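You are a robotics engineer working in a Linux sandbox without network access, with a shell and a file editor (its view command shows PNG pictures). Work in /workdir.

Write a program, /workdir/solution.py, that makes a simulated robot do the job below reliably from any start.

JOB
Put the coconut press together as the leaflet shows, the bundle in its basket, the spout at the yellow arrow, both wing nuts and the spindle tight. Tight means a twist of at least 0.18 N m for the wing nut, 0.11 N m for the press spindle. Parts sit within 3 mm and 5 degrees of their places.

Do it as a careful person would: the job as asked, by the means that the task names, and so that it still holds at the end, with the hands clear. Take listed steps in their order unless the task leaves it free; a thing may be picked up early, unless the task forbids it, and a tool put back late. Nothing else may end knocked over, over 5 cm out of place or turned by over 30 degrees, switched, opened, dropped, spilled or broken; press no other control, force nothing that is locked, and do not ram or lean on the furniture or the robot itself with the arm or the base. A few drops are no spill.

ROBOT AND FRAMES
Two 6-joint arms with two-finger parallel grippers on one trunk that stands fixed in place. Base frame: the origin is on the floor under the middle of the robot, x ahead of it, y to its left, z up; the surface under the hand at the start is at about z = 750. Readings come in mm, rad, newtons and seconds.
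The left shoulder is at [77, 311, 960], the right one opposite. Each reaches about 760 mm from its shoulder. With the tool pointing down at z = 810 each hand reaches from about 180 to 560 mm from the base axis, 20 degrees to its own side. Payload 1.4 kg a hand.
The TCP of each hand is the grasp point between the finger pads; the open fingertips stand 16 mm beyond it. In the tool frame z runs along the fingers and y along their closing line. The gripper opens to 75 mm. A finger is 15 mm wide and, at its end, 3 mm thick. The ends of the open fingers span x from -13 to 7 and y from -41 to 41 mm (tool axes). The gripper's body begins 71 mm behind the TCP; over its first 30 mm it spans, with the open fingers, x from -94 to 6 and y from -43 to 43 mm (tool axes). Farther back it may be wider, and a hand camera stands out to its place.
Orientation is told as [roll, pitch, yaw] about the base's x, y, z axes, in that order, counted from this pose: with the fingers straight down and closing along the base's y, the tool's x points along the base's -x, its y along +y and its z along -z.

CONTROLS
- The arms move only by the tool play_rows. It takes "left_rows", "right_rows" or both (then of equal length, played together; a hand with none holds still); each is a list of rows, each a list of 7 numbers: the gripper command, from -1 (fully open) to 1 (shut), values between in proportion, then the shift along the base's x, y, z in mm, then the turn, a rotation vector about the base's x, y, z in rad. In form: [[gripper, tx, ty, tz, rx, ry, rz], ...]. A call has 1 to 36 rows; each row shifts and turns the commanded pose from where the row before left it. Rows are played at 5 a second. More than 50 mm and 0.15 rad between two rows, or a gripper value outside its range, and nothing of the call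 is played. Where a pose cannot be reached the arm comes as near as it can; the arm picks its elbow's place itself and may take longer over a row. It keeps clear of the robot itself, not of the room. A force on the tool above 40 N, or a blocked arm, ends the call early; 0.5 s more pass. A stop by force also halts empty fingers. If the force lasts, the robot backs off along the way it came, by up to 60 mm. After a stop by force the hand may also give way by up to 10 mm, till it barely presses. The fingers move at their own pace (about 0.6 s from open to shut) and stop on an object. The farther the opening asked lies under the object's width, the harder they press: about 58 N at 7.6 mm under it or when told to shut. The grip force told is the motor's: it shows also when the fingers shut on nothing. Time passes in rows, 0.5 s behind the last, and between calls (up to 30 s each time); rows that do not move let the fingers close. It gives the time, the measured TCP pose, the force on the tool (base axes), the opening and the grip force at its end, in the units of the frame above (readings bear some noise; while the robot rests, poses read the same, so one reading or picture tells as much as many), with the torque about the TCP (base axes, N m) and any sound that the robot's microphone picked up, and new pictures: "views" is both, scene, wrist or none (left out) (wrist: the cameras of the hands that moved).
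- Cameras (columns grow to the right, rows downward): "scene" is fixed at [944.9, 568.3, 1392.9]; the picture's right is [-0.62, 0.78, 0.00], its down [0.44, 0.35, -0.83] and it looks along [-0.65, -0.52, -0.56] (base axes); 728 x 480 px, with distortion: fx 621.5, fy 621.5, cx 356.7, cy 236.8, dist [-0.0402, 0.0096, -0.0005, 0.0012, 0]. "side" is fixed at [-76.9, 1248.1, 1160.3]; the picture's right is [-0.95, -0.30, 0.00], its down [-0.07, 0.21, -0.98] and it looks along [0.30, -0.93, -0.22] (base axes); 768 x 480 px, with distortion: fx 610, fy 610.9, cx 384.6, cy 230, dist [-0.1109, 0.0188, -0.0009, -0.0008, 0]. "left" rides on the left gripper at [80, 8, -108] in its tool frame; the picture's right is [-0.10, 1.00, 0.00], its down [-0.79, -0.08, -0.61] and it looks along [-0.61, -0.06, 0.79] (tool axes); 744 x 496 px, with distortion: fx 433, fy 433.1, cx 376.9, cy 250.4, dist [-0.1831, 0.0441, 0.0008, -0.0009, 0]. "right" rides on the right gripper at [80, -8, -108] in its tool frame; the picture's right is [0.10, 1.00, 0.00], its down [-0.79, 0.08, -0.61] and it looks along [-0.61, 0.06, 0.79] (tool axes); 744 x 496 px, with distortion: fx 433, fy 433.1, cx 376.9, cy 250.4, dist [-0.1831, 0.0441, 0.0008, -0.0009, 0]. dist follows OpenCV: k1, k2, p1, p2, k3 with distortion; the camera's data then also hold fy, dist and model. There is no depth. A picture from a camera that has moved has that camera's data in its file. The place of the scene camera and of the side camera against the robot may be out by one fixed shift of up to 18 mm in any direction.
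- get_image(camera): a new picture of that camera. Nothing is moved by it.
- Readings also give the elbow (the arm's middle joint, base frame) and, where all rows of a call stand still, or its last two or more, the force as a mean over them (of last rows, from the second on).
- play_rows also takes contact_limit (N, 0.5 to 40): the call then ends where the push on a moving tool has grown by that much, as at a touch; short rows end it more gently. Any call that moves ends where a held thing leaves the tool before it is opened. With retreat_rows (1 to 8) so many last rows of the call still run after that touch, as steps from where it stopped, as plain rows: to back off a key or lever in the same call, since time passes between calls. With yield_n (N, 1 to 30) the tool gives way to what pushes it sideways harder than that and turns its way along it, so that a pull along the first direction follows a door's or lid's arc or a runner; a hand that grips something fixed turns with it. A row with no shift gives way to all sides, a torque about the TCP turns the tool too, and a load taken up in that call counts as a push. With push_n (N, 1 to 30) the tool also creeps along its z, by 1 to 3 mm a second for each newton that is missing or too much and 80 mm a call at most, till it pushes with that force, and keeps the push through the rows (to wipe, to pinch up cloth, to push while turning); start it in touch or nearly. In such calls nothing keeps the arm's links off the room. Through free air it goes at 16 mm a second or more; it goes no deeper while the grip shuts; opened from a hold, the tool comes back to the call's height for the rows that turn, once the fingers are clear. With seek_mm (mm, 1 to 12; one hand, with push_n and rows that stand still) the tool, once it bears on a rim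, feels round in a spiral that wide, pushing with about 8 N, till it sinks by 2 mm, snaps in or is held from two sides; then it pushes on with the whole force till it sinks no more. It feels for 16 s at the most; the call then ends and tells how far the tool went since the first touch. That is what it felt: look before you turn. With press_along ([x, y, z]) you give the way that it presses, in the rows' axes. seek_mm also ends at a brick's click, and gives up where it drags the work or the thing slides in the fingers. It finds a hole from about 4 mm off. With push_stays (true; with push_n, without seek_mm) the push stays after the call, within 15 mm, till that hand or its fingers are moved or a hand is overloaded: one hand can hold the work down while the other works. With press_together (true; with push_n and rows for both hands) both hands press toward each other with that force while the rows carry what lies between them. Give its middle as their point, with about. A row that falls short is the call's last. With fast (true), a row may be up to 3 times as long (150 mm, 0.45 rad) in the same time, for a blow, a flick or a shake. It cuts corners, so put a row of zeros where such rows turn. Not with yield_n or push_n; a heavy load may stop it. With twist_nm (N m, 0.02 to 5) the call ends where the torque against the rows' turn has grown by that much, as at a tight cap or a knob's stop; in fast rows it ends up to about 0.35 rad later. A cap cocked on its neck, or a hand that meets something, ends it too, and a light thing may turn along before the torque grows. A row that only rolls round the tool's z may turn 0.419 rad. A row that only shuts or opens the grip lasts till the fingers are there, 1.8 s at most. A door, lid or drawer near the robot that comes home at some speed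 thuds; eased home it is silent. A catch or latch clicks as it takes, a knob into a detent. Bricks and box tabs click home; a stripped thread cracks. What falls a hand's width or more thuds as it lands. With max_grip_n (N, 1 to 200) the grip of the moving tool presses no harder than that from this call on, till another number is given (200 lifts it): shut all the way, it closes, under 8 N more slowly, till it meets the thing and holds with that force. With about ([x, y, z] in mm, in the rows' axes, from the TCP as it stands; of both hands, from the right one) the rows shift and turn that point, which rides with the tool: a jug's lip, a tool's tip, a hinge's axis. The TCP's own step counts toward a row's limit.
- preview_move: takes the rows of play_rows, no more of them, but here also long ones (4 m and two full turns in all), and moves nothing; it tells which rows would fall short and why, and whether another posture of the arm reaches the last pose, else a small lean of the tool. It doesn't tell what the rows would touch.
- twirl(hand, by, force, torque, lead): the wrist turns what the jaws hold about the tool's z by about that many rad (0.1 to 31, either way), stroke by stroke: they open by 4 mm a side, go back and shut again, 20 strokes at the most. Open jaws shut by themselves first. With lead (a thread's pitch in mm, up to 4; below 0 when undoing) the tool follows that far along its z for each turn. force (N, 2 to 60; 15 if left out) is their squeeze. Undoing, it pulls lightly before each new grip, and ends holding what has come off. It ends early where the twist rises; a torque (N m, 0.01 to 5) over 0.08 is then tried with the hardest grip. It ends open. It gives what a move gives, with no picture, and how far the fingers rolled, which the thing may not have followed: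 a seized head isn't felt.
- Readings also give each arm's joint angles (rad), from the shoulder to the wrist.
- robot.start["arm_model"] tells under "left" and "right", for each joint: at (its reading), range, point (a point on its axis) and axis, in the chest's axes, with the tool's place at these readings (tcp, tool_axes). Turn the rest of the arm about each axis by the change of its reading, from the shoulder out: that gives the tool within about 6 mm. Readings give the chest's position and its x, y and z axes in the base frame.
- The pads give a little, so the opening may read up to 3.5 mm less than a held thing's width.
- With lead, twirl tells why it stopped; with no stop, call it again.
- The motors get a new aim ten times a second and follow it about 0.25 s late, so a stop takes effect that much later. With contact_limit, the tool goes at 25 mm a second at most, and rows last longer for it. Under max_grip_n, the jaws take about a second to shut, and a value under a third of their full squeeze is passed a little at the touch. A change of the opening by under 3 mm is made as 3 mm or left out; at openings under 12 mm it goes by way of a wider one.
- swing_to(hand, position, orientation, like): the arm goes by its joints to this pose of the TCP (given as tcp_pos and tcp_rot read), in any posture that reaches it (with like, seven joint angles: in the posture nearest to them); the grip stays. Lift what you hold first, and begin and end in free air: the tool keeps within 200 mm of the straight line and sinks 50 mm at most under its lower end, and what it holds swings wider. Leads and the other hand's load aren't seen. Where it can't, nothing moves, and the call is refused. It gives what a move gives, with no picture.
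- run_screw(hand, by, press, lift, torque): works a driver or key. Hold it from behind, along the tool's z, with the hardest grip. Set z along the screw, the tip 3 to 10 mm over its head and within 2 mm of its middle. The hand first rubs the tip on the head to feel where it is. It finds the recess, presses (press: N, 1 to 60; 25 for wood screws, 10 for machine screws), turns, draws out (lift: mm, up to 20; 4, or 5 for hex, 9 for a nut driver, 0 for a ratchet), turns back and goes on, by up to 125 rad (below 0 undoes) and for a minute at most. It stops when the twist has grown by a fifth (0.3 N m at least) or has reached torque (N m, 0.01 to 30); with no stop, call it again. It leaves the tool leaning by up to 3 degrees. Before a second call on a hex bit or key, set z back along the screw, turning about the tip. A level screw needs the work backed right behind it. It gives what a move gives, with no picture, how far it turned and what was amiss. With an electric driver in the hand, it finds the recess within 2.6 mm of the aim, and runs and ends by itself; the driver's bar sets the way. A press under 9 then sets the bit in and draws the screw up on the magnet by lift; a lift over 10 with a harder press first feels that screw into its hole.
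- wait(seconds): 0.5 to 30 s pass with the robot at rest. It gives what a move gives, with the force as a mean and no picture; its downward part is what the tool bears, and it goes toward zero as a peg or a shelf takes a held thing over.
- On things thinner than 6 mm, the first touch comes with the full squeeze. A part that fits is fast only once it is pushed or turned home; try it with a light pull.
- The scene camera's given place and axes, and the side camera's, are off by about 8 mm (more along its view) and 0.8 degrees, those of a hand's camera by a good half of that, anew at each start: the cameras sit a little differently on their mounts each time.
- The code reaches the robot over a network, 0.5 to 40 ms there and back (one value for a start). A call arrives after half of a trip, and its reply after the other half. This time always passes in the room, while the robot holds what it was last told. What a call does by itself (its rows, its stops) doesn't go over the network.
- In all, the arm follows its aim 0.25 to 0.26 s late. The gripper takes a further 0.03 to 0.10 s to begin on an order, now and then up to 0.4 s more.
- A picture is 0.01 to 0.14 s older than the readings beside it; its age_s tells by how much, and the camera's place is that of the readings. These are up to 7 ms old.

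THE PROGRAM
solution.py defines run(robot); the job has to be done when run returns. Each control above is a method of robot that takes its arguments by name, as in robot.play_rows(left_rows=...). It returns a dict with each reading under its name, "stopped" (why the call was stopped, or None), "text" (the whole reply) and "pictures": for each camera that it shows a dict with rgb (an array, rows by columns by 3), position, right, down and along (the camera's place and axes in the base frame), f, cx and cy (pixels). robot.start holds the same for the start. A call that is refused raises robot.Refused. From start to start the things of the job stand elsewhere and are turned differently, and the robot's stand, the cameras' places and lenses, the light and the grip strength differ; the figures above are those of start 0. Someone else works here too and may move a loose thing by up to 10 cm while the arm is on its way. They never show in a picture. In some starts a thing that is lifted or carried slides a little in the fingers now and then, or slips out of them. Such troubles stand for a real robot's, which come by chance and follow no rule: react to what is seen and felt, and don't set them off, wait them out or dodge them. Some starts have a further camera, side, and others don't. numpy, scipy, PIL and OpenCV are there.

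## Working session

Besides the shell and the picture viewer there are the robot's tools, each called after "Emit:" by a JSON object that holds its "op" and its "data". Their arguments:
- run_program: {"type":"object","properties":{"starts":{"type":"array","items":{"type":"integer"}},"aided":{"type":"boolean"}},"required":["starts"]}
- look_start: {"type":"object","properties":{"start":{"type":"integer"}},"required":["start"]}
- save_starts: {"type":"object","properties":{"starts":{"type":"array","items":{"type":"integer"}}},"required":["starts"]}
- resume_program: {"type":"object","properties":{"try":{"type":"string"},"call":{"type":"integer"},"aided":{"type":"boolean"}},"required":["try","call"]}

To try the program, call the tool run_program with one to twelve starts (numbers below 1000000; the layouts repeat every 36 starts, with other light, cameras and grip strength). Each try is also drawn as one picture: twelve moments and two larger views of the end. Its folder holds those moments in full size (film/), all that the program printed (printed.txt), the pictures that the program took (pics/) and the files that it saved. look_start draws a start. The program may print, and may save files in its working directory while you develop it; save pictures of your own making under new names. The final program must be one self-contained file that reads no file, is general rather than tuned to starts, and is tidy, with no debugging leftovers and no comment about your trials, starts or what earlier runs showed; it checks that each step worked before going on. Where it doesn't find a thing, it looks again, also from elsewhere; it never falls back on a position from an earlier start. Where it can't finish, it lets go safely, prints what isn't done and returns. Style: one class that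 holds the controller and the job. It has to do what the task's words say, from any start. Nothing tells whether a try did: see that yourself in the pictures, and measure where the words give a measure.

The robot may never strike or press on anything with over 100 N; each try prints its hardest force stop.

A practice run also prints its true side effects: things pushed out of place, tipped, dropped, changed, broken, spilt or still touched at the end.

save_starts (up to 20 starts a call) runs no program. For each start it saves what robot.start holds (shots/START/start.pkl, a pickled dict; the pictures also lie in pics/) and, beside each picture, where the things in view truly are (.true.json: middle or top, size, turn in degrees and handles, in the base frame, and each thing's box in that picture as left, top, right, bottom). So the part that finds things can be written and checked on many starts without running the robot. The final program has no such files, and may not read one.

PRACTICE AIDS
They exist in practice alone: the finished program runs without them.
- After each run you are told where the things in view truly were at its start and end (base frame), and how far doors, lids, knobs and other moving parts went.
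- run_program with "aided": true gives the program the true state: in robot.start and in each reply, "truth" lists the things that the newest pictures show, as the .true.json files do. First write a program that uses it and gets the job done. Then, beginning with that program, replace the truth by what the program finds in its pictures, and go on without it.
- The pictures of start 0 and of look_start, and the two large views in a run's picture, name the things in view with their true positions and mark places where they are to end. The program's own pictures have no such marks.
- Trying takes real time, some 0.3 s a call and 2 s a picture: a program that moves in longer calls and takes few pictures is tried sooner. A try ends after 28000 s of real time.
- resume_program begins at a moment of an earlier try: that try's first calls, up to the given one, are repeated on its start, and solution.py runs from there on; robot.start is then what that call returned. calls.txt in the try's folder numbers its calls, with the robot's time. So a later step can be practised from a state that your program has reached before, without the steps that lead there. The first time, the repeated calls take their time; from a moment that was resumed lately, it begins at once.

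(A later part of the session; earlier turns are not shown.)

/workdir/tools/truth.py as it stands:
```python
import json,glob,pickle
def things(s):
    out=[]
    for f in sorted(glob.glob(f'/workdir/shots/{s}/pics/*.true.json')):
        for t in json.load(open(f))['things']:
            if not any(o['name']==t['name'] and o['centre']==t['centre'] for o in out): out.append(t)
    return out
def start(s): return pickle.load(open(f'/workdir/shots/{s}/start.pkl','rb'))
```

View /workdir/tmp/scenes0.jpg

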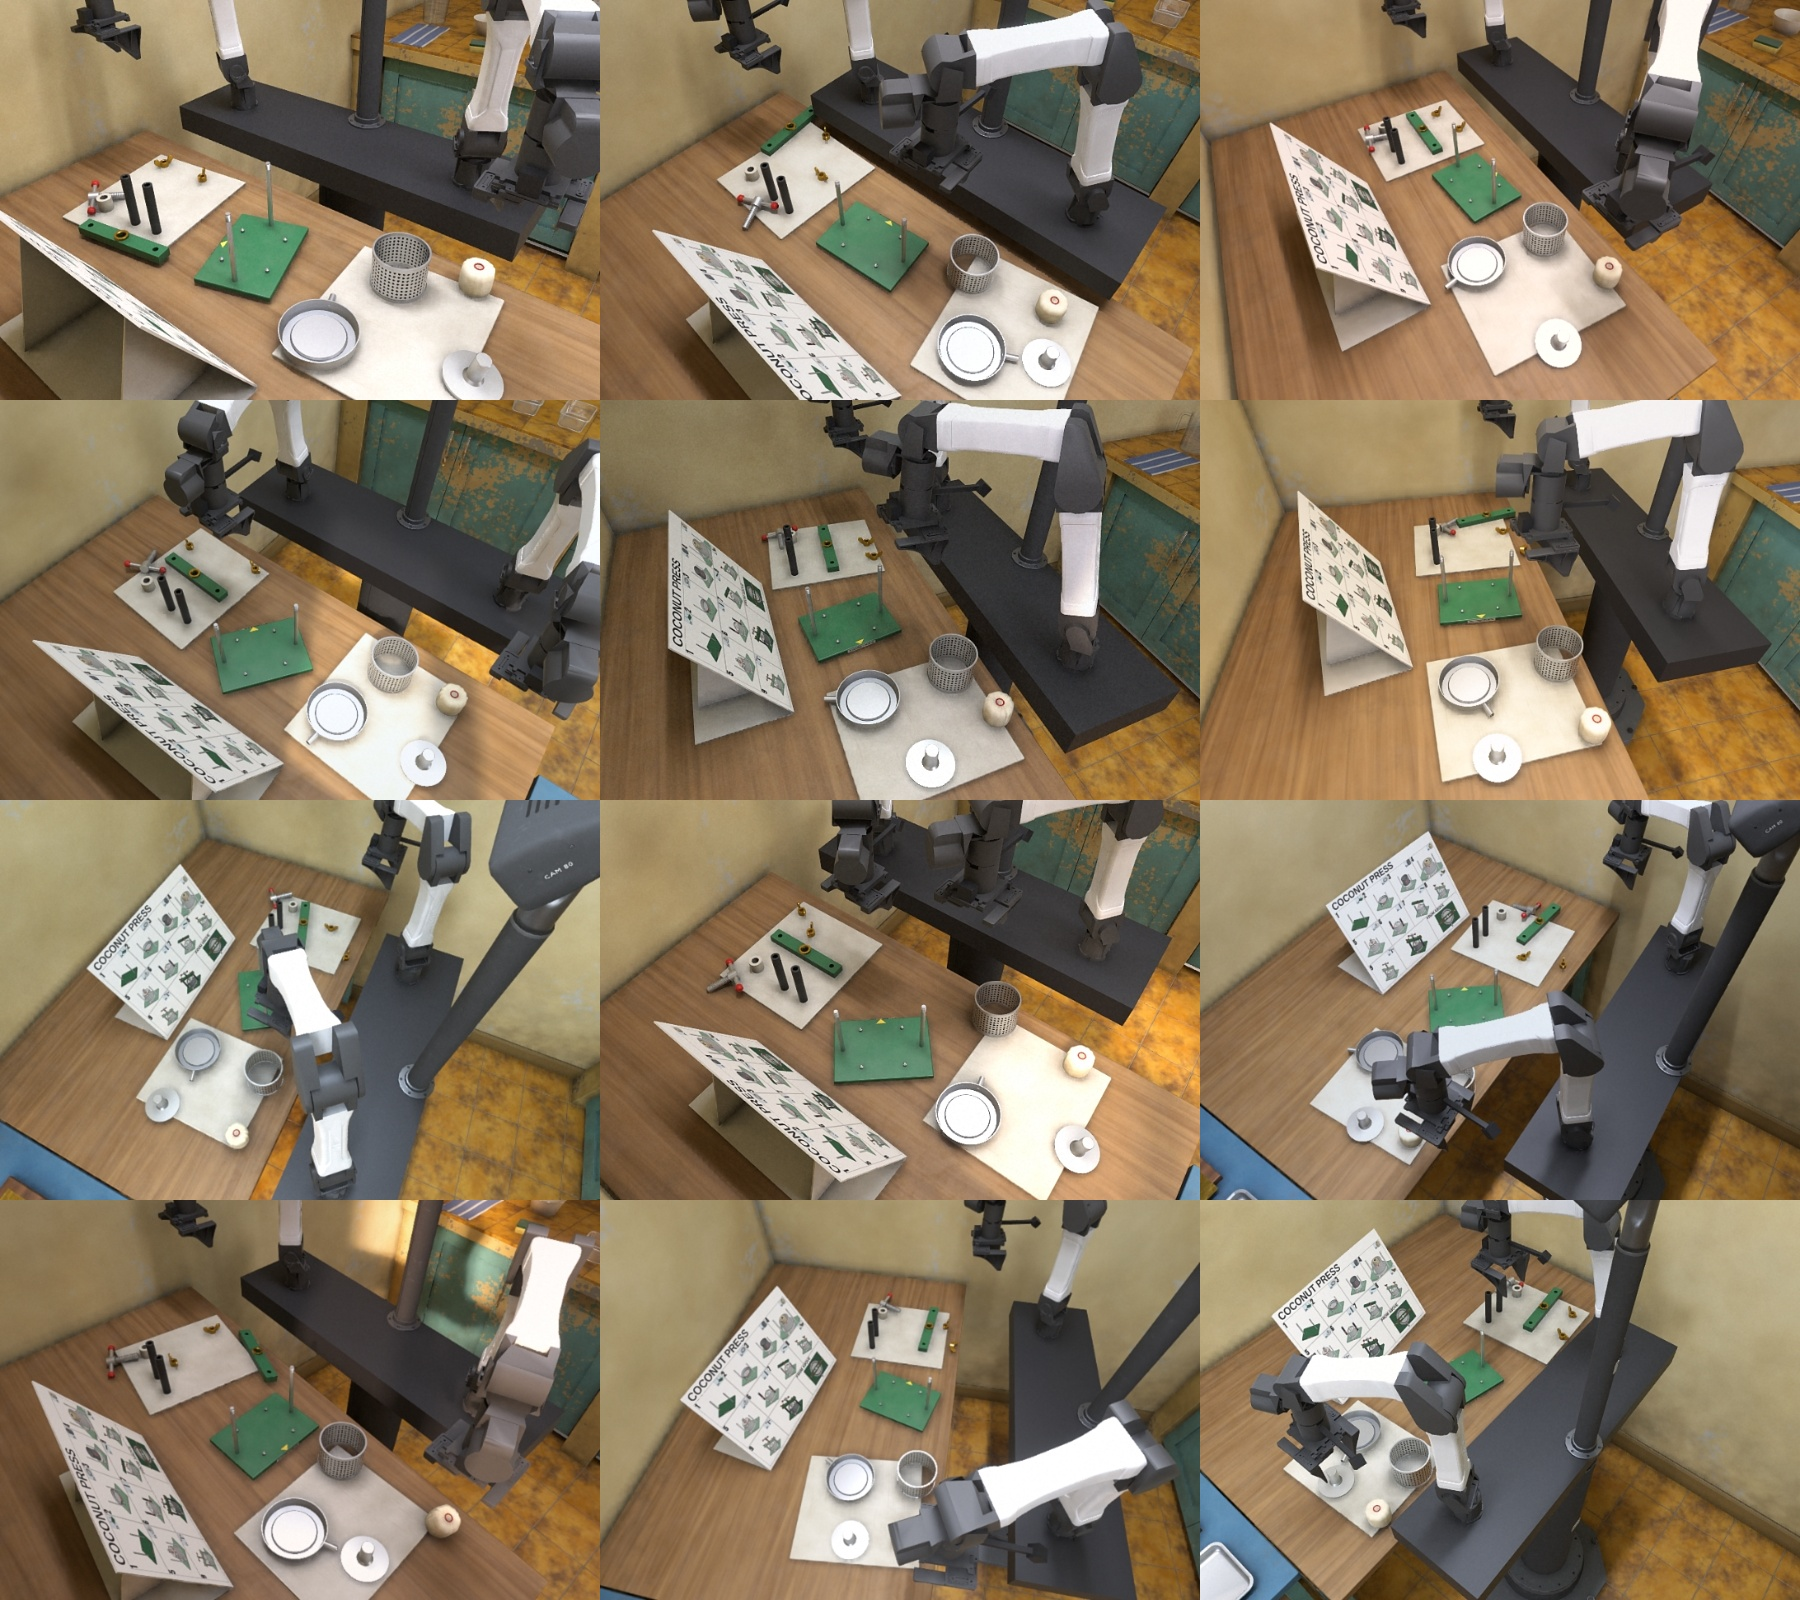

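```bash
cd /workdir/tools; python3 -c "
from truth import *
def f(t): return '%d,%d,%d y%d t%d'%(*t['centre'],t['yaw'],t['tilt'])
for grp in (['punched press basket','grated coconut bundle','pressing plate','coconut press leaflet'],['spacer tube','cross beam','wing nut','press spindle']):
  print(grp)
  for s in range(36):
    T=things(s)
    print(s,' | '.join(' ; '.join(f(t) for t in T if t['name']==n) for n in grp))
print([t for s in range(36) for t in things(s) if t['name']=='coconut press leaflet'][0])
print(set((t['name'],tuple(t['size'])) for s in range(36) for t in things(s)))
"
```

```text
['punched press basket', 'grated coconut bundle', 'pressing plate', 'coconut press leaflet']
0 294,282,795 y101 t0 | 225,395,784 y-132 t0 | 405,471,783 y98 t10 | 
1 273,178,795 y-81 t0 | 243,351,784 y-161 t0 | 339,399,783 y-81 t0 | 650,17,883 y-92 t0
2 304,307,795 y-1 t0 | 248,463,784 y-13 t0 | 421,532,783 y-96 t10 | 
3 331,163,795 y96 t0 | 320,303,784 y12 t0 | 466,317,783 y85 t0 | 736,-109,883 y-88 t0
4 259,179,795 y122 t0 | 221,305,784 y164 t0 | 384,346,783 y-91 t0 | 
5 343,319,795 y38 t0 | 325,490,784 y78 t0 | 517,503,783 y95 t0 | 
6 318,114,795 y10 t0 | 307,282,784 y174 t0 | 529,294,783 y83 t0 | 
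7 284,190,792 y-98 t6 | 291,393,784 y130 t0 | 452,474,783 y11 t10 | 
8 385,314,795 y-78 t0 | 395,478,784 y-51 t0 | 509,516,783 y-165 t0 | 
9 335,163,795 y-122 t0 | 295,406,782 y146 t17 | 459,354,783 y-85 t0 | 
10 397,217,795 y-60 t0 | 408,368,784 y113 t0 | 531,397,783 y-83 t0 | 
11 269,271,795 y-77 t0 | 239,412,784 y161 t0 | 393,414,783 y-87 t0 | 
12 279,206,795 y-83 t0 | 234,367,784 y-89 t0 | 361,364,783 y-83 t0 | 644,-126,883 y-97 t0
13 222,237,793 y-164 t6 | 234,434,784 y-171 t0 | 384,440,783 y-89 t0 | 697,0,883 y-86 t0
14 239,259,795 y-89 t0 | 276,480,784 y121 t2 | 405,474,783 y100 t0 | 695,35,883 y-92 t0
15 389,376,795 y54 t0 | 387,524,781 y-122 t15 | 530,448,783 y-94 t0 | 
16 455,-59,795 y-117 t0 | 576,146,781 y6 t14 | 726,28,782 y-38 t9 | 562,-548,883 y-141 t0
17 236,320,795 y-107 t0 | 275,493,784 y-156 t0 | 431,465,783 y-84 t0 | 702,84,883 y-90 t0
18 368,271,795 y66 t0 | 320,441,781 y27 t17 | 505,456,783 y-96 t0 | 
19 356,127,793 y-15 t6 | 365,297,784 y-30 t0 | 489,362,783 y-84 t0 | 
20 285,355,795 y-115 t0 | 324,507,784 y13 t0 | 464,523,783 y20 t0 | 
21 360,208,793 y73 t7 | 350,380,784 y-133 t0 | 575,477,782 y-35 t9 | 
22 391,101,795 y-101 t0 | 366,285,784 y170 t0 | 595,243,783 y-8 t0 | 
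23 340,264,795 y-68 t0 | 361,454,784 y135 t0 | 486,465,782 y54 t10 | 
24 246,187,795 y104 t0 | 341,382,782 y46 t19 | 478,327,783 y101 t0 | 685,-87,883 y-83 t0
25 309,257,795 y-91 t0 | 231,362,782 y-94 t19 | 413,402,783 y-91 t0 | 694,39,883 y-90 t0
26 241,298,795 y175 t0 | 233,447,784 y174 t0 | 426,461,783 y9 t0 | 676,-29,883 y-91 t0
27 244,257,795 y1 t0 | 204,461,781 y178 t14 | 435,465,783 y-8 t0 | 698,-20,883 y-93 t0
28 375,264,795 y-89 t0 | 350,360,784 y-86 t0 | 326,478,782 y-67 t9 | 
29 358,222,795 y-103 t0 | 316,400,784 y75 t0 | 478,366,783 y-88 t0 | 
30 243,217,795 y-47 t0 | 226,338,784 y-5 t0 | 385,348,783 y1 t0 | 685,-35,883 y-85 t0
31 377,87,794 y4 t8 | 361,287,784 y119 t0 | 537,387,782 y-143 t9 | 
32 360,193,794 y133 t7 | 337,453,784 y69 t0 | 490,419,783 y-90 t0 | 
33 347,185,795 y-166 t0 | 352,347,784 y105 t0 | 479,348,783 y-89 t0 | 
34 311,275,795 y13 t0 | 333,478,782 y155 t17 | 497,447,783 y57 t0 | 
35 316,185,795 y157 t0 | 362,352,784 y55 t0 | 467,321,783 y-95 t0 | 
['spacer tube', 'cross beam', 'wing nut', 'press spindle']
0 461,-179,815 y-83 t0 ; 469,-239,815 y-83 t0 | 527,-202,770 y-79 t0 | 269,-248,770 y-149 t0 ; 280,-373,770 y165 t0 | 454,-357,769 y51 t86
1 417,-246,815 y-92 t0 ; 415,-306,815 y-92 t0 | 230,-457,770 y-172 t0 | 293,-266,770 y88 t0 ; 183,-366,770 y52 t0 | 484,-303,766 y-68 t78
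2 498,-120,815 y-89 t0 ; 499,-180,815 y-89 t0 | 394,-206,770 y-89 t0 | 292,-166,770 y-170 t0 ; 319,-275,770 y-154 t0 | 519,-250,769 y80 t86
3 506,-302,815 y-93 t0 ; 504,-362,815 y-93 t0 | 397,-382,770 y-93 t0 | 283,-274,770 y71 t0 ; 328,-476,770 y71 t0 | 432,-524,766 y119 t78
4 501,-280,815 y-96 t0 ; 495,-340,815 y-96 t0 | 388,-353,770 y-96 t0 | 275,-265,770 y-9 t0 ; 273,-337,770 y-27 t0 | 510,-440,768 y-6 t86
5 571,-106,815 y-91 t0 ; 570,-166,815 y-91 t0 | 381,-318,770 y-168 t0 | 300,-119,760 y76 t90 ; 343,-224,770 y173 t0 | 514,-299,769 y131 t86
6 518,-338,815 y-90 t0 ; 519,-398,815 y-90 t0 | 448,-436,770 y109 t0 | 263,-370,762 y-97 t0 ; 354,-462,770 y7 t0 | 578,-531,767 y126 t97
7 502,-193,815 y-89 t0 ; 503,-253,815 y-89 t0 | 399,-280,770 y-89 t0 | 339,-317,770 y-149 t0 ; 298,-388,770 y67 t0 | 582,-382,766 y-117 t78
8 631,-125,815 y-86 t0 ; 635,-185,815 y-86 t0 | 513,-317,770 y-94 t0 | 478,-163,770 y61 t0 ; 364,-210,762 y117 t0 | 596,-355,765 y-92 t80
9 520,-266,815 y-98 t0 ; 511,-325,815 y-98 t0 | 267,-225,768 y-107 t11 | 455,-340,770 y87 t0 ; 302,-388,770 y-15 t0 | 552,-437,767 y63 t97
10 615,-226,815 y-90 t0 ; 615,-286,815 y-90 t0 | 436,-342,770 y-94 t0 | 343,-280,760 y85 t90 ; 378,-366,770 y-106 t0 | 591,-427,769 y71 t86
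11 460,-263,815 y-86 t0 ; 464,-323,815 y-86 t0 | 352,-410,770 y97 t0 | 237,-349,770 y164 t0 ; 268,-449,770 y152 t0 | 518,-420,768 y-7 t86
12 423,-288,815 y-93 t0 ; 420,-348,815 y-93 t0 | 281,-250,770 y-15 t0 | 206,-351,770 y-122 t0 ; 232,-506,766 y76 t36 | 411,-385,769 y-91 t86
13 470,-167,815 y-95 t0 ; 465,-226,815 y-95 t0 | 358,-242,770 y-95 t0 | 247,-196,770 y-47 t0 ; 268,-353,770 y29 t0 | 525,-383,766 y-155 t78
14 456,-197,815 y-87 t0 ; 459,-256,815 y-87 t0 | 356,-287,770 y-87 t0 | 414,-309,770 y-21 t0 ; 258,-395,770 y88 t0 | 517,-373,768 y-14 t86
15 541,-80,815 y-92 t0 ; 538,-140,815 y-92 t0 | 432,-161,770 y-92 t0 | 313,-126,770 y75 t0 ; 377,-159,770 y51 t0 | 554,-290,768 y9 t98
16 312,-469,815 y-133 t0 ; 271,-512,815 y-133 t0 | 120,-608,767 y-42 t16 | 202,-505,770 y-84 t0 | 202,-578,799 y-43 t0
17 476,-106,815 y-94 t0 ; 472,-166,815 y-94 t0 | 407,-281,770 y85 t0 | 328,-179,770 y60 t0 ; 297,-275,770 y26 t0 | 529,-213,767 y-85 t81
18 582,-221,815 y-94 t0 ; 577,-281,815 y-94 t0 | 441,-230,770 y176 t0 | 372,-174,770 y23 t0 ; 412,-362,770 y-132 t0 | 501,-395,769 y72 t86
19 577,-283,815 y-101 t0 ; 566,-342,815 y-101 t0 | 480,-494,769 y-178 t11 | 348,-255,770 y-8 t0 ; 354,-392,770 y101 t0 | 451,-390,769 y-19 t86
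20 521,-148,815 y-92 t0 ; 518,-208,815 y-92 t0 | 419,-155,770 y-87 t0 | 255,-137,760 y-105 t90 ; 353,-306,770 y-135 t0 | 597,-263,761 y-176 t86
21 555,-190,815 y-90 t0 ; 554,-250,815 y-90 t0 | 509,-212,770 y92 t0 | 350,-256,770 y-29 t0 ; 354,-400,770 y-82 t0 | 599,-345,769 y-7 t86
22 556,-350,815 y-88 t0 ; 558,-410,815 y-88 t0 | 488,-447,770 y-90 t0 | 362,-360,770 y-178 t0 ; 413,-462,770 y-89 t0 | 650,-467,764 y-130 t80
23 565,-177,815 y-90 t0 ; 565,-237,815 y-90 t0 | 395,-400,770 y7 t16 | 361,-114,765 y-120 t25 ; 348,-259,770 y-141 t0 | 559,-360,769 y68 t86
24 438,-297,815 y-87 t0 ; 440,-357,815 y-87 t0 | 385,-462,770 y-82 t0 | 293,-321,770 y20 t0 ; 254,-391,770 y139 t0 | 479,-505,769 y87 t86
25 451,-186,815 y-89 t0 ; 452,-246,815 y-89 t0 | 327,-407,770 y-177 t0 | 308,-210,770 y29 t0 ; 364,-278,770 y133 t0 | 496,-285,768 y91 t86
26 471,-169,815 y-86 t0 ; 475,-229,815 y-86 t0 | 329,-223,770 y-108 t0 | 201,-245,759 y102 t127 ; 292,-393,770 y59 t0 | 508,-384,767 y-123 t82
27 443,-173,815 y-79 t0 ; 455,-232,815 y-79 t0 | 352,-209,770 y-71 t0 | 230,-340,770 y-79 t0 ; 297,-400,770 y-71 t0 | 523,-346,769 y-4 t86
28 490,-160,815 y-90 t0 ; 490,-220,815 y-90 t0 | 385,-245,770 y-90 t0 | 436,-217,770 y-88 t0 ; 262,-342,770 y-75 t0 | 542,-274,768 y107 t99
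29 544,-176,815 y-95 t0 ; 538,-236,815 y-95 t0 | 434,-320,770 y-112 t0 | 316,-244,770 y-141 t0 ; 339,-372,770 y-133 t0 | 539,-300,769 y53 t86
30 450,-276,815 y-91 t0 ; 449,-336,815 y-91 t0 | 343,-359,770 y-91 t0 | 256,-264,770 y17 t0 ; 398,-415,770 y-134 t0 | 540,-315,765 y-57 t80
31 549,-306,815 y-77 t0 ; 563,-365,815 y-77 t0 | 452,-351,770 y-101 t0 | 358,-428,770 y-75 t0 ; 428,-504,770 y-8 t0 | 615,-477,769 y8 t86
32 565,-177,815 y-90 t0 ; 565,-237,815 y-90 t0 | 636,-307,769 y-81 t13 | 292,-127,760 y-84 t90 ; 407,-311,770 y0 t0 | 535,-346,769 y-166 t86
33 568,-291,815 y-96 t0 ; 561,-351,815 y-96 t0 | 595,-498,770 y23 t0 | 362,-231,770 y108 t0 ; 334,-372,770 y-134 t0 | 620,-359,767 y-95 t81
34 514,-186,815 y-84 t0 ; 520,-245,815 y-84 t0 | 552,-407,770 y56 t5 | 292,-132,759 y-170 t127 ; 287,-326,770 y2 t0 | 477,-239,769 y6 t86
35 502,-235,815 y-94 t0 ; 497,-295,815 y-94 t0 | 391,-312,770 y-94 t0 | 298,-304,770 y50 t0 ; 295,-449,766 y-66 t42 | 559,-330,767 y-30 t82
{'name': 'coconut press leaflet', 'centre': [650.0, 17.0, 883.0], 'size': [420.0, 193.0, 265.0], 'yaw': -92.0, 'tilt': 0, 'foot_top_z': [750.0, 1015.0], 'box': [135, 309, 512, 533]}
{('spacer tube', (20.0, 19.0, 114.0)), ('pressing plate', (90.0, 90.0, 51.0)), ('spouted drip pan', (128.0, 153.0, 24.0)), ('grated coconut bundle', (56.0, 56.0, 52.0)), ('coconut press parts board', (270.0, 310.0, 38.0)), ('punched press basket', (100.0, 100.0, 75.0)), ('press base', (210.0, 150.0, 161.0)), ('cross beam', (210.0, 32.0, 24.0)), ('coconut press leaflet', (420.0, 193.0, 265.0)), ('press spindle', (112.0, 24.0, 82.0)), ('coconut press parts board', (270.0, 310.0, 8.0)), ('narrow steel tray', (280.0, 145.0, 22.0)), ('wing nut', (50.0, 20.0, 24.0))}
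```

View /workdir/tmp/scenes1.jpg

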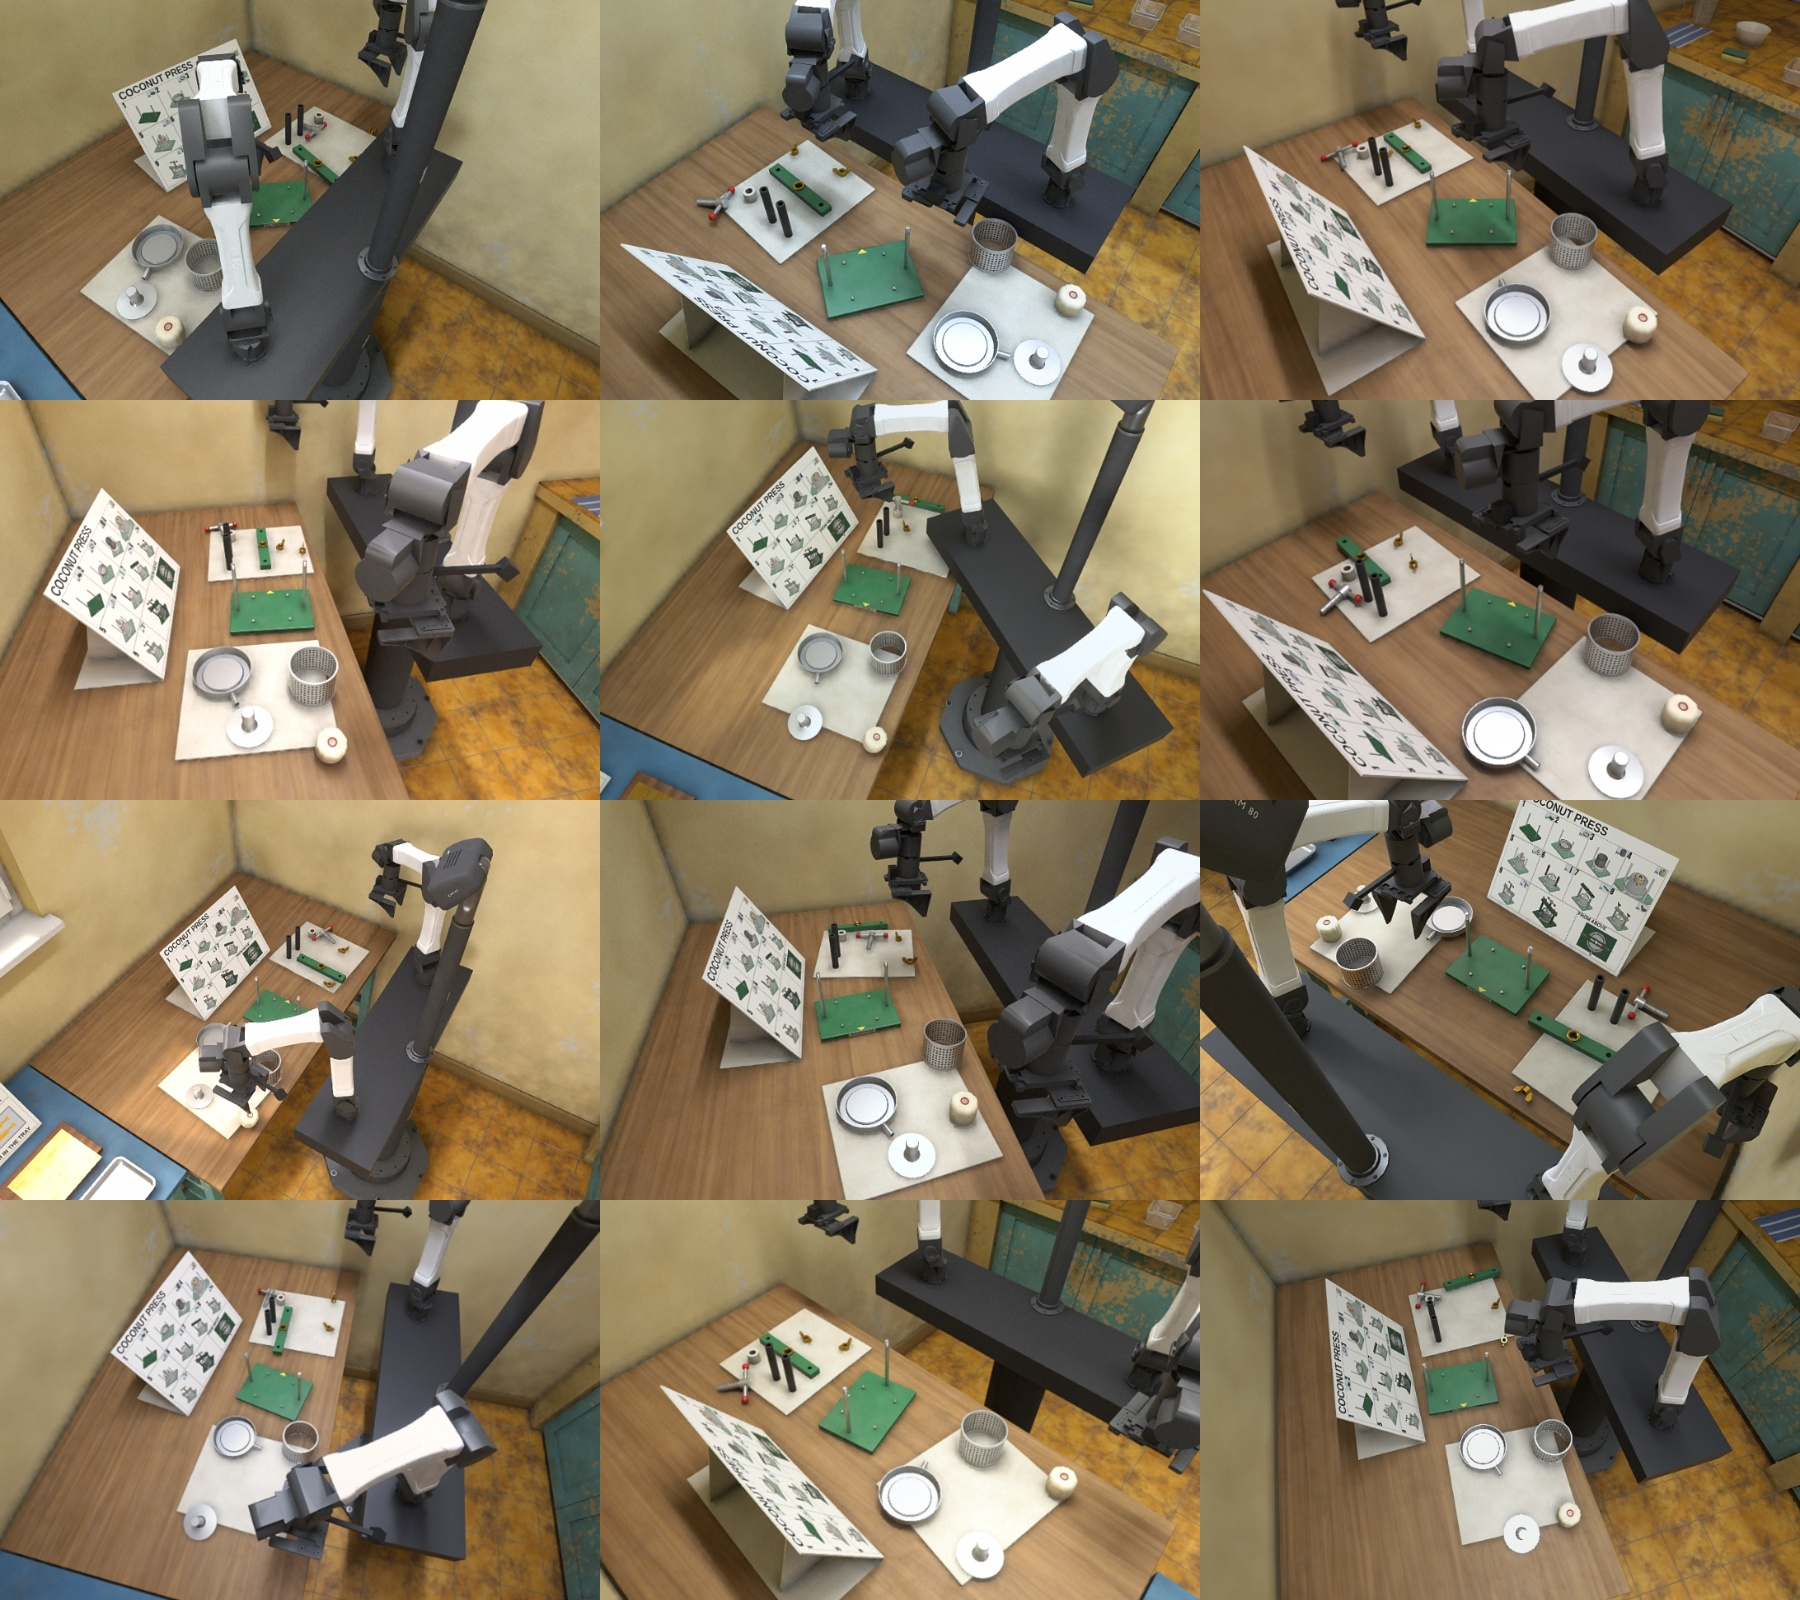

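```bash
cd /workdir; cat > tools/kin.py <<'E'
import numpy as np
from scipy.spatial.transform import Rotation as Rot
DOWN=np.diag([-1.,1.,-1.])
def rv(v): return Rot.from_rotvec(v).as_matrix()
def fk(m,q,chest):
    R=np.eye(3);t=np.zeros(3)
    for i in range(7):
        a=np.array(m['axis'][i]);p=np.array(m['point'][i])
        if not a.any(): continue
        r=rv(a/np.linalg.norm(a)*(q[i]-m['at'][i]))
        t=t+R@(p-r@p);R=R@r
    return R@np.array(m['tcp'])+t+chest, R@np.array(m['tool_axes']).T
E
cd tools; python3 -c "
from truth import *
from kin import *
np.set_printoptions(precision=3,suppress=True)
m0=start(0)['arm_model']
for s in range(0,6):
    d=start(s)
    for h in ('left','right'):
        p,R=fk(m0[h],d[h+'_joint angles'],np.array(d['chest position']))
        print(s,h,p-d[h+'_tcp_pos'],Rot.from_matrix(R@DOWN.T).as_euler('xyz'),d[h+'_tcp_rot'],d[h+'_joint angles'])
for h in ('left','right'):
  m=m0[h]
  q=[0,0,0,np.pi/2,np.pi/2,np.pi/2,0]
  R=np.eye(3);t=np.zeros(3)
  for i in range(7):
        a=np.array(m['axis'][i]);p=np.array(m['point'][i])
        if not a.any(): continue
        print(i,R@p+t,R@a)
        r=rv(a/np.linalg.norm(a)*(q[i]-m['at'][i]))
        t=t+R@(p-r@p);R=R@r
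  print(fk(m,q,0))
"
cat > /workdir/solution.py <<'E'
import numpy as np, pickle, time
from scipy.spatial.transform import Rotation as Rot
DOWN=np.diag([-1.,1.,-1.])
def R_of(rpy): return Rot.from_euler('xyz',rpy).as_matrix()@DOWN
class C:
    def __init__(s,robot):
        s.r=robot; s.o=robot.start
        s.cmd={h:(np.array(s.o[h+'_tcp_pos']),R_of(s.o[h+'_tcp_rot'])) for h in('left','right')}
    def move(s,h,p,rpy,views='none',g=-1):
        p0,R0=s.cmd[h];R=R_of(rpy);p=np.array(p,float)
        w=Rot.from_matrix(R@R0.T).as_rotvec();d=p-p0
        n=int(max(np.linalg.norm(d)/35,np.linalg.norm(w)/.14))+1
        rows=[[g,*(d/n),*(w/n)]]*n+[[g,0,0,0,0,0,0]]*2
        t=time.time()
        s.o=s.r.play_rows(**{h+'_rows':[[float(x) for x in r] for r in rows]},views=views)
        s.cmd[h]=(p,R)
        print(p,rpy,'->',s.o[h+'_tcp_pos'],s.o[h+'_tcp_rot'],s.o[h+'_ft_force'],s.o['stopped'],time.time()-t)
def run(robot):
    c=C(robot)
    print([a for a in dir(robot) if not a.startswith('_')])
    c.move('left',[350,150,1020],[0,0,0])
    c.move('left',[440,30,1010],[0,-0.55,0],'wrist')
    print(c.o['text']); print(list(c.o))
    c.move('left',[540,130,1000],[0,-0.55,0],'wrist')
    c.move('left',[540,-70,1000],[0,-0.55,0],'wrist')
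    c.move('left',[530,-70,950],[0,-0.4,0],'wrist')
    c.move('left',[530,130,950],[0,-0.4,0],'both')
    print(c.o['truth'])
    print(robot.preview_move(left_rows=[[-1,0,0,50,0,0,0],[-1,500,0,0,0,0,0]]))
E
```

```text
0 left [-0.201  0.227  0.195] [0.008 0.005 0.003] [0.007, 0.005, 0.003] [-0.562, 0.089, 0.0, 1.756, 1.297, 1.58, -0.559]
0 right [-0.09   0.301  0.127] [-0.012  0.    -0.   ] [-0.012, 0.0, -0.002] [-0.599, 0.103, 0.0, 1.531, 1.501, 1.581, -0.599]
1 left [ 0.205 -0.487 -0.185] [ 0.001 -0.003 -0.002] [0.001, -0.003, -0.002] [0.733, 0.227, 0.0, 1.459, 1.454, 1.574, 0.731]
1 right [ 0.118 -0.517  0.117] [-0.012  0.002 -0.004] [-0.012, 0.004, -0.004] [-0.707, 0.068, 0.0, 1.784, 1.283, 1.581, -0.703]
2 left [ 0.138  0.028 -0.197] [0.009 0.003 0.002] [0.01, 0.004, 0.002] [-0.695, 0.07, 0.0, 1.775, 1.293, 1.58, -0.693]
2 right [-0.377  0.    -0.265] [-0.014  0.003 -0.004] [-0.014, 0.001, -0.003] [-0.461, 0.094, 0.0, 1.756, 1.288, 1.585, -0.457]
3 left [ 0.182  0.072 -0.044] [0.011 0.005 0.002] [0.01, 0.005, 0.002] [-0.332, 0.11, 0.0, 1.733, 1.3, 1.583, -0.33]
3 right [ 0.375 -0.023 -0.161] [ 0.005 -0.005 -0.   ] [0.007, -0.003, 0.0] [0.093, 0.194, 0.0, 1.628, 1.314, 1.566, 0.093]
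4 left [ 0.383 -0.082  0.27 ] [-0.007 -0.001 -0.004] [-0.005, 0.002, -0.005] [0.77, 0.305, 0.0, 1.356, 1.475, 1.566, 0.766]
4 right [ 0.167 -0.491  0.118] [-0.017  0.003 -0.   ] [-0.014, 0.004, 0.0] [-0.777, 0.073, 0.0, 1.773, 1.286, 1.585, -0.777]
5 left [-0.112 -0.053 -0.297] [-0.004  0.002  0.   ] [-0.005, 0.002, 0.0] [0.251, 0.188, 0.0, 1.639, 1.316, 1.566, 0.251]
5 right [ 0.015  0.016 -0.077] [-0.013  0.    -0.   ] [-0.014, 0.0, 0.0] [-0.468, 0.103, 0.0, 1.574, 1.459, 1.583, -0.468]
0 [ 60.  300.  -40.9] [ 0.  0. -1.]
1 [ 79.949 299.982   0.   ] [-0.  1.  0.]
3 [ 79.984 300.005 263.961] [-0.  1.  0.]
4 [325.046 300.015 324.049] [-0.  1.  0.]
5 [364.492 300.075 249.99 ] [1. 0. 0.]
6 [325.013 300.049 214.748] [-0. -0.  1.]
(array([281.016, 300.004,  83.708]), array([[-1., -0.,  0.],
       [-0.,  1.,  0.],
       [-0.,  0., -1.]]))
0 [  60.  -300.   -40.9] [0. 0. 1.]
1 [  79.998 -300.026    0.   ] [0. 1. 0.]
3 [  79.977 -299.997  264.02 ] [ 0.  1. -0.]
4 [ 324.98  -299.942  324.039] [ 0.  1. -0.]
5 [ 364.499 -299.995  249.982] [-1. -0. -0.]
6 [ 324.972 -300.052  214.734] [ 0.  0. -1.]
(array([ 281.073, -300.046,   83.691]), array([[-1.,  0.,  0.],
       [ 0.,  1.,  0.],
       [-0.,  0., -1.]]))
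```

Emit:
{"op": "run_program", "data": {"starts": [0], "aided": true}}

```text
start 0: the program ran to its end; ended at 11 s after 7 calls; force stops 0; side effects: none; picture: runs/003_start0/film.png
truly, at the start (base frame, mm): press base middle [390.0, 26.0, 830.0], turned 18.0 degrees; spouted drip pan middle [469.0, 241.0, 770.0], turned -70.0 degrees; punched press basket middle [294.0, 282.0, 795.0], turned 101.0 degrees; grated coconut bundle middle [225.0, 395.0, 784.0], turned -132.0 degrees; pressing plate middle [405.0, 471.0, 783.0], turned 98.0 degrees; spacer tube middle [461.0, -179.0, 815.0], turned -83.0 degrees; spacer tube middle [469.0, -239.0, 815.0], turned -83.0 degrees; cross beam middle [527.0, -202.0, 770.0], turned -79.0 degrees; wing nut middle [269.0, -248.0, 770.0], turned -149.0 degrees; wing nut middle [280.0, -373.0, 770.0], turned 165.0 degrees; press spindle middle [454.0, -357.0, 769.0], turned 51.0 degrees; coconut press parts board middle [384.0, 326.0, 754.0], turned -86.0 degrees; coconut press parts board middle [383.0, -275.0, 769.0], turned -83.0 degrees
truly, at the end (base frame, mm): press base middle [390.0, 26.0, 830.0], turned 18.0 degrees; spouted drip pan middle [469.0, 241.0, 770.0], turned -70.0 degrees; punched press basket middle [294.0, 282.0, 795.0], turned 101.0 degrees; grated coconut bundle middle [225.0, 395.0, 784.0], turned -132.0 degrees; pressing plate middle [405.0, 471.0, 783.0], turned 98.0 degrees; spacer tube middle [461.0, -179.0, 815.0], turned -83.0 degrees; spacer tube middle [469.0, -239.0, 815.0], turned -83.0 degrees; cross beam middle [527.0, -202.0, 770.0], turned -79.0 degrees; wing nut middle [269.0, -248.0, 770.0], turned -149.0 degrees; wing nut middle [280.0,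 -373.0, 770.0], turned 165.0 degrees; press spindle middle [454.0, -357.0, 769.0], turned 51.0 degrees; coconut press parts board middle [384.0, 326.0, 754.0], turned -86.0 degrees; coconut press leaflet middle [700.0, 16.0, 883.0], turned -90.0 degrees; coconut press parts board middle [383.0, -275.0, 769.0], turned -83.0 degrees
 -83.0, 'tilt': 0, 'foot_top_z': [750.0, 788.0]}]
{'stopped': None, 'text': 'left hand would fall short: row 2 (row 2: joint 4 at its end (1 is at the shoulder); short by 460.0 mm and 0.0 rad; no clear posture reaches the last pose from here)', 'left hand would fall short': 'row 2 (row 2: joint 4 at its end (1 is at the shoulder); short by 460.0 mm and 0.0 rad; no clear posture reaches the last pose from here)', 'truth': [{'name': 'press base', 'centre': [390.0, 26.0, 830.0], 'size': [210.0, 150.0, 161.0], 'yaw': 18.0, 'tilt': 0, 'foot_top_z': [750.0, 911.0]}, {'name': 'spouted drip pan', 'centre': [469.0, 241.0, 770.0], 'size': [128.0, 153.0, 24.0], 'yaw': -70.0, 'tilt': 0, 'foot_top_z': [758.0, 782.0]}, {'name': 'punched press basket', 'centre': [294.0, 282.0, 795.0], 'size': [100.0, 100.0, 75.0], 'yaw': 101.0, 'tilt': 0, 'foot_top_z': [758.0, 833.0]}, {'name': 'grated coconut bundle', 'centre': [225.0, 395.0, 784.0], 'size': [56.0, 56.0, 52.0], 'yaw': -132.0, 'tilt': 0, 'foot_top_z': [758.0, 810.0]}, {'name': 'pressing plate', 'centre': [405.0, 471.0, 783.0], 'size': [90.0, 90.0, 51.0], 'yaw': 98.0, 'tilt': 10, 'foot_top_z': [749.0, 816.0]}, {'name': 'spacer tube', 'centre': [461.0, -179.0, 815.0], 'size': [20.0, 19.0, 114.0], 'yaw': -83.0, 'tilt': 0, 'foot_top_z': [758.0, 872.0]}, {'name': 'spacer tube', 'centre': [469.0, -239.0, 815.0], 'size': [20.0, 19.0, 114.0], 'yaw': -83.0, 'tilt': 0, 'foot_top_z': [758.0, 872.0]}, {'name': 'cross beam',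 'centre': [527.0, -202.0, 770.0], 'size': [210.0, 32.0, 24.0], 'yaw': -79.0, 'tilt': 0, 'foot_top_z': [758.0, 782.0]}, {'name': 'wing nut', 'centre': [269.0, -248.0, 770.0], 'size': [50.0, 20.0, 24.0], 'yaw': -149.0, 'tilt': 0, 'foot_top_z': [758.0, 782.0]}, {'name': 'wing nut', 'centre': [280.0, -373.0, 770.0], 'size': [50.0, 20.0, 24.0], 'yaw': 165.0, 'tilt': 0, 'foot_top_z': [758.0, 782.0]}, {'name': 'press spindle', 'centre': [454.0, -357.0, 769.0], 'size': [112.0, 24.0, 82.0], 'yaw': 51.0, 'tilt': 86, 'foot_top_z': [749.0, 788.0]}, {'name': 'coconut press parts board', 'centre': [384.0, 326.0, 754.0], 'size': [270.0, 310.0, 8.0], 'yaw': -86.0, 'tilt': 0, 'foot_top_z': [750.0, 758.0]}, {'name': 'coconut press leaflet', 'centre': [700.0, 16.0, 883.0], 'size': [420.0, 193.0, 265.0], 'yaw': -90.0, 'tilt': 0, 'foot_top_z': [750.0, 1015.0]}, {'name': 'coconut press parts board', 'centre': [383.0, -275.0, 769.0], 'size': [270.0, 310.0, 38.0], 'yaw': -83.0, 'tilt': 0, 'foot_top_z': [750.0, 788.0]}], 'pictures': {}}
```

```bash
cd /workdir; ls runs/003_start0 runs/003_start0/*/ | head -70 | tr '\n' ' '; cut -c1-250 runs/003_start0/printed.txt | head -40; cut -c1-200 runs/003_start0/calls.txt; python3 -c "
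import cv2,numpy as np,glob
f=sorted(glob.glob('runs/003_start0/pics/*left.png'));print(f)
ims=[cv2.imread(x)[::-1,::-1] for x in f][-5:]
cv2.imwrite('tmp/a.png',np.vstack([np.hstack(ims[1:3]),np.hstack([ims[4],ims[3]])]))
cv2.imwrite('tmp/b.png',cv2.resize(ims[0],None,fx=2,fy=2,interpolation=cv2.INTER_CUBIC))
"
```

```text
runs/003_start0: calls.txt film film.png pics printed.txt solution.py  runs/003_start0/film/: 00_0s.png 01_0s.png 02_6s.png 03_6s.png 04_6s.png 05_6s.png 06_11s.png 07_11s.png 08_11s.png 09_11s.png 10_11s.png 11_11s.png  runs/003_start0/pics/: 000_left.json 000_left.png 000_right.json 000_right.png 000_scene.json 000_scene.png 000_side.json 000_side.png 002_left.json 002_left.png 003_left.json 003_left.png 005_left.json 005_left.png 006_left.json 006_left.png 007_left.json 007_left.png 007_scene.json 007_scene.png ['Refused', 'start']
[ 350.  150. 1020.] [0, 0, 0] -> [346.1, 158.2, 1018.5] [-0.01, -0.008, -0.005] [-2.8, 1.7, -2.9] None 1.7514894008636475
[ 440.   30. 1010.] [0, -0.55, 0] -> [435.6, 40.4, 1009.3] [-0.002, -0.546, -0.003] [-1.5, 2.1, -0.6] None 1.8746907711029053
t: 4.5
left_tcp_pos: [435.6, 40.4, 1009.3]
left_tcp_rot: [-0.002, -0.546, -0.003]
left_ft_force: [-1.5, 2.1, -0.6]
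left_mean force: [-2.67, 2.51, -1.58]
left_wrist_torque: [0.03, 0.08, -0.01]
left_grip_width: 74.9
left_grip_force: 0.0
left_joint angles: [0.67, 0.457, 0.0, 1.176, 1.059, 1.895, 0.592]
left_elbow: [167.0, 215.1, 1196.9]
right_tcp_pos: [260.5, -469.2, 1026.7]
right_tcp_rot: [-0.012, 0.0, -0.002]
right_ft_force: [-0.5, 0.2, 0.8]
right_mean force: [0.07, 0.08, -0.02]
right_wrist_torque: [-0.01, 0.0, 0.03]
right_grip_width: 74.9
right_grip_force: 0.1
right_joint angles: [-0.599, 0.103, 0.0, 1.531, 1.501, 1.581, -0.599]
right_elbow: [99.2, -327.0, 1222.9]
left joints allow a turn about the tool's z of: [2.793, -1.396]
chest position: [-0.0, 0.0, 960.1]
chest axes: [[1.0, 0.0, 0.0], [0.0, 1.0, 0.0], [0.0, 0.0, 1.0]]
['stopped', 'text', 't', 'left_tcp_pos', 'left_tcp_rot', 'left_ft_force', 'left_mean force', 'left_wrist_torque', 'left_grip_width', 'left_grip_force', 'left_joint angles', 'left_elbow', 'right_tcp_pos', 'right_tcp_rot', 'right_ft_force', 'right_mean
[ 540.  130. 1000.] [0, -0.55, 0] -> [538.3, 137.9, 1002.0] [-0.007, -0.562, 0.01] [-4.3, 1.0, -2.2] None 1.8808987140655518
[ 540.  -70. 1000.] [0, -0.55, 0] -> [537.0, 48.2, 997.8] [-0.007, -0.55, -0.004] [-2.0, 1.4, -1.3] None 1.4567489624023438
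[530. -70. 950.] [0, -0.4, 0] -> [527.4, 45.9, 953.5] [-0.007, -0.419, -0.009] [-0.9, 1.1, -0.6] None 1.4851059913635254
[530. 130. 950.] [0, -0.4, 0] -> [527.5, 248.8, 943.2] [0.003, -0.393, 0.005] [2.7, 0.1, 1.2] None 2.2238564491271973
[{'name': 'press base', 'centre': [390.0, 26.0, 830.0], 'size': [210.0, 150.0, 161.0], 'yaw': 18.0, 'tilt': 0, 'foot_top_z': [750.0, 911.0]}, {'name': 'spouted drip pan', 'centre': [469.0, 241.0, 770.0], 'size': [128.0, 153.0, 24.0], 'yaw': -70.0, 't
{'stopped': None, 'text': 'left hand would fall short: row 2 (row 2: joint 4 at its end (1 is at the shoulder); short by 460.0 mm and 0.0 rad; no clear posture reaches the last pose from here)', 'left hand would fall short': 'row 2 (row 2: joint 4 at
1 2.6 s play_rows
2 4.5 s play_rows
3 6.4 s play_rows
4 7.5 s play_rows
5 8.8 s play_rows
6 11.0 s play_rows
7 11.0 s preview_move
['runs/003_start0/pics/000_left.png', 'runs/003_start0/pics/002_left.png', 'runs/003_start0/pics/003_left.png', 'runs/003_start0/pics/005_left.png', 'runs/003_start0/pics/006_left.png', 'runs/003_start0/pics/007_left.png']
```

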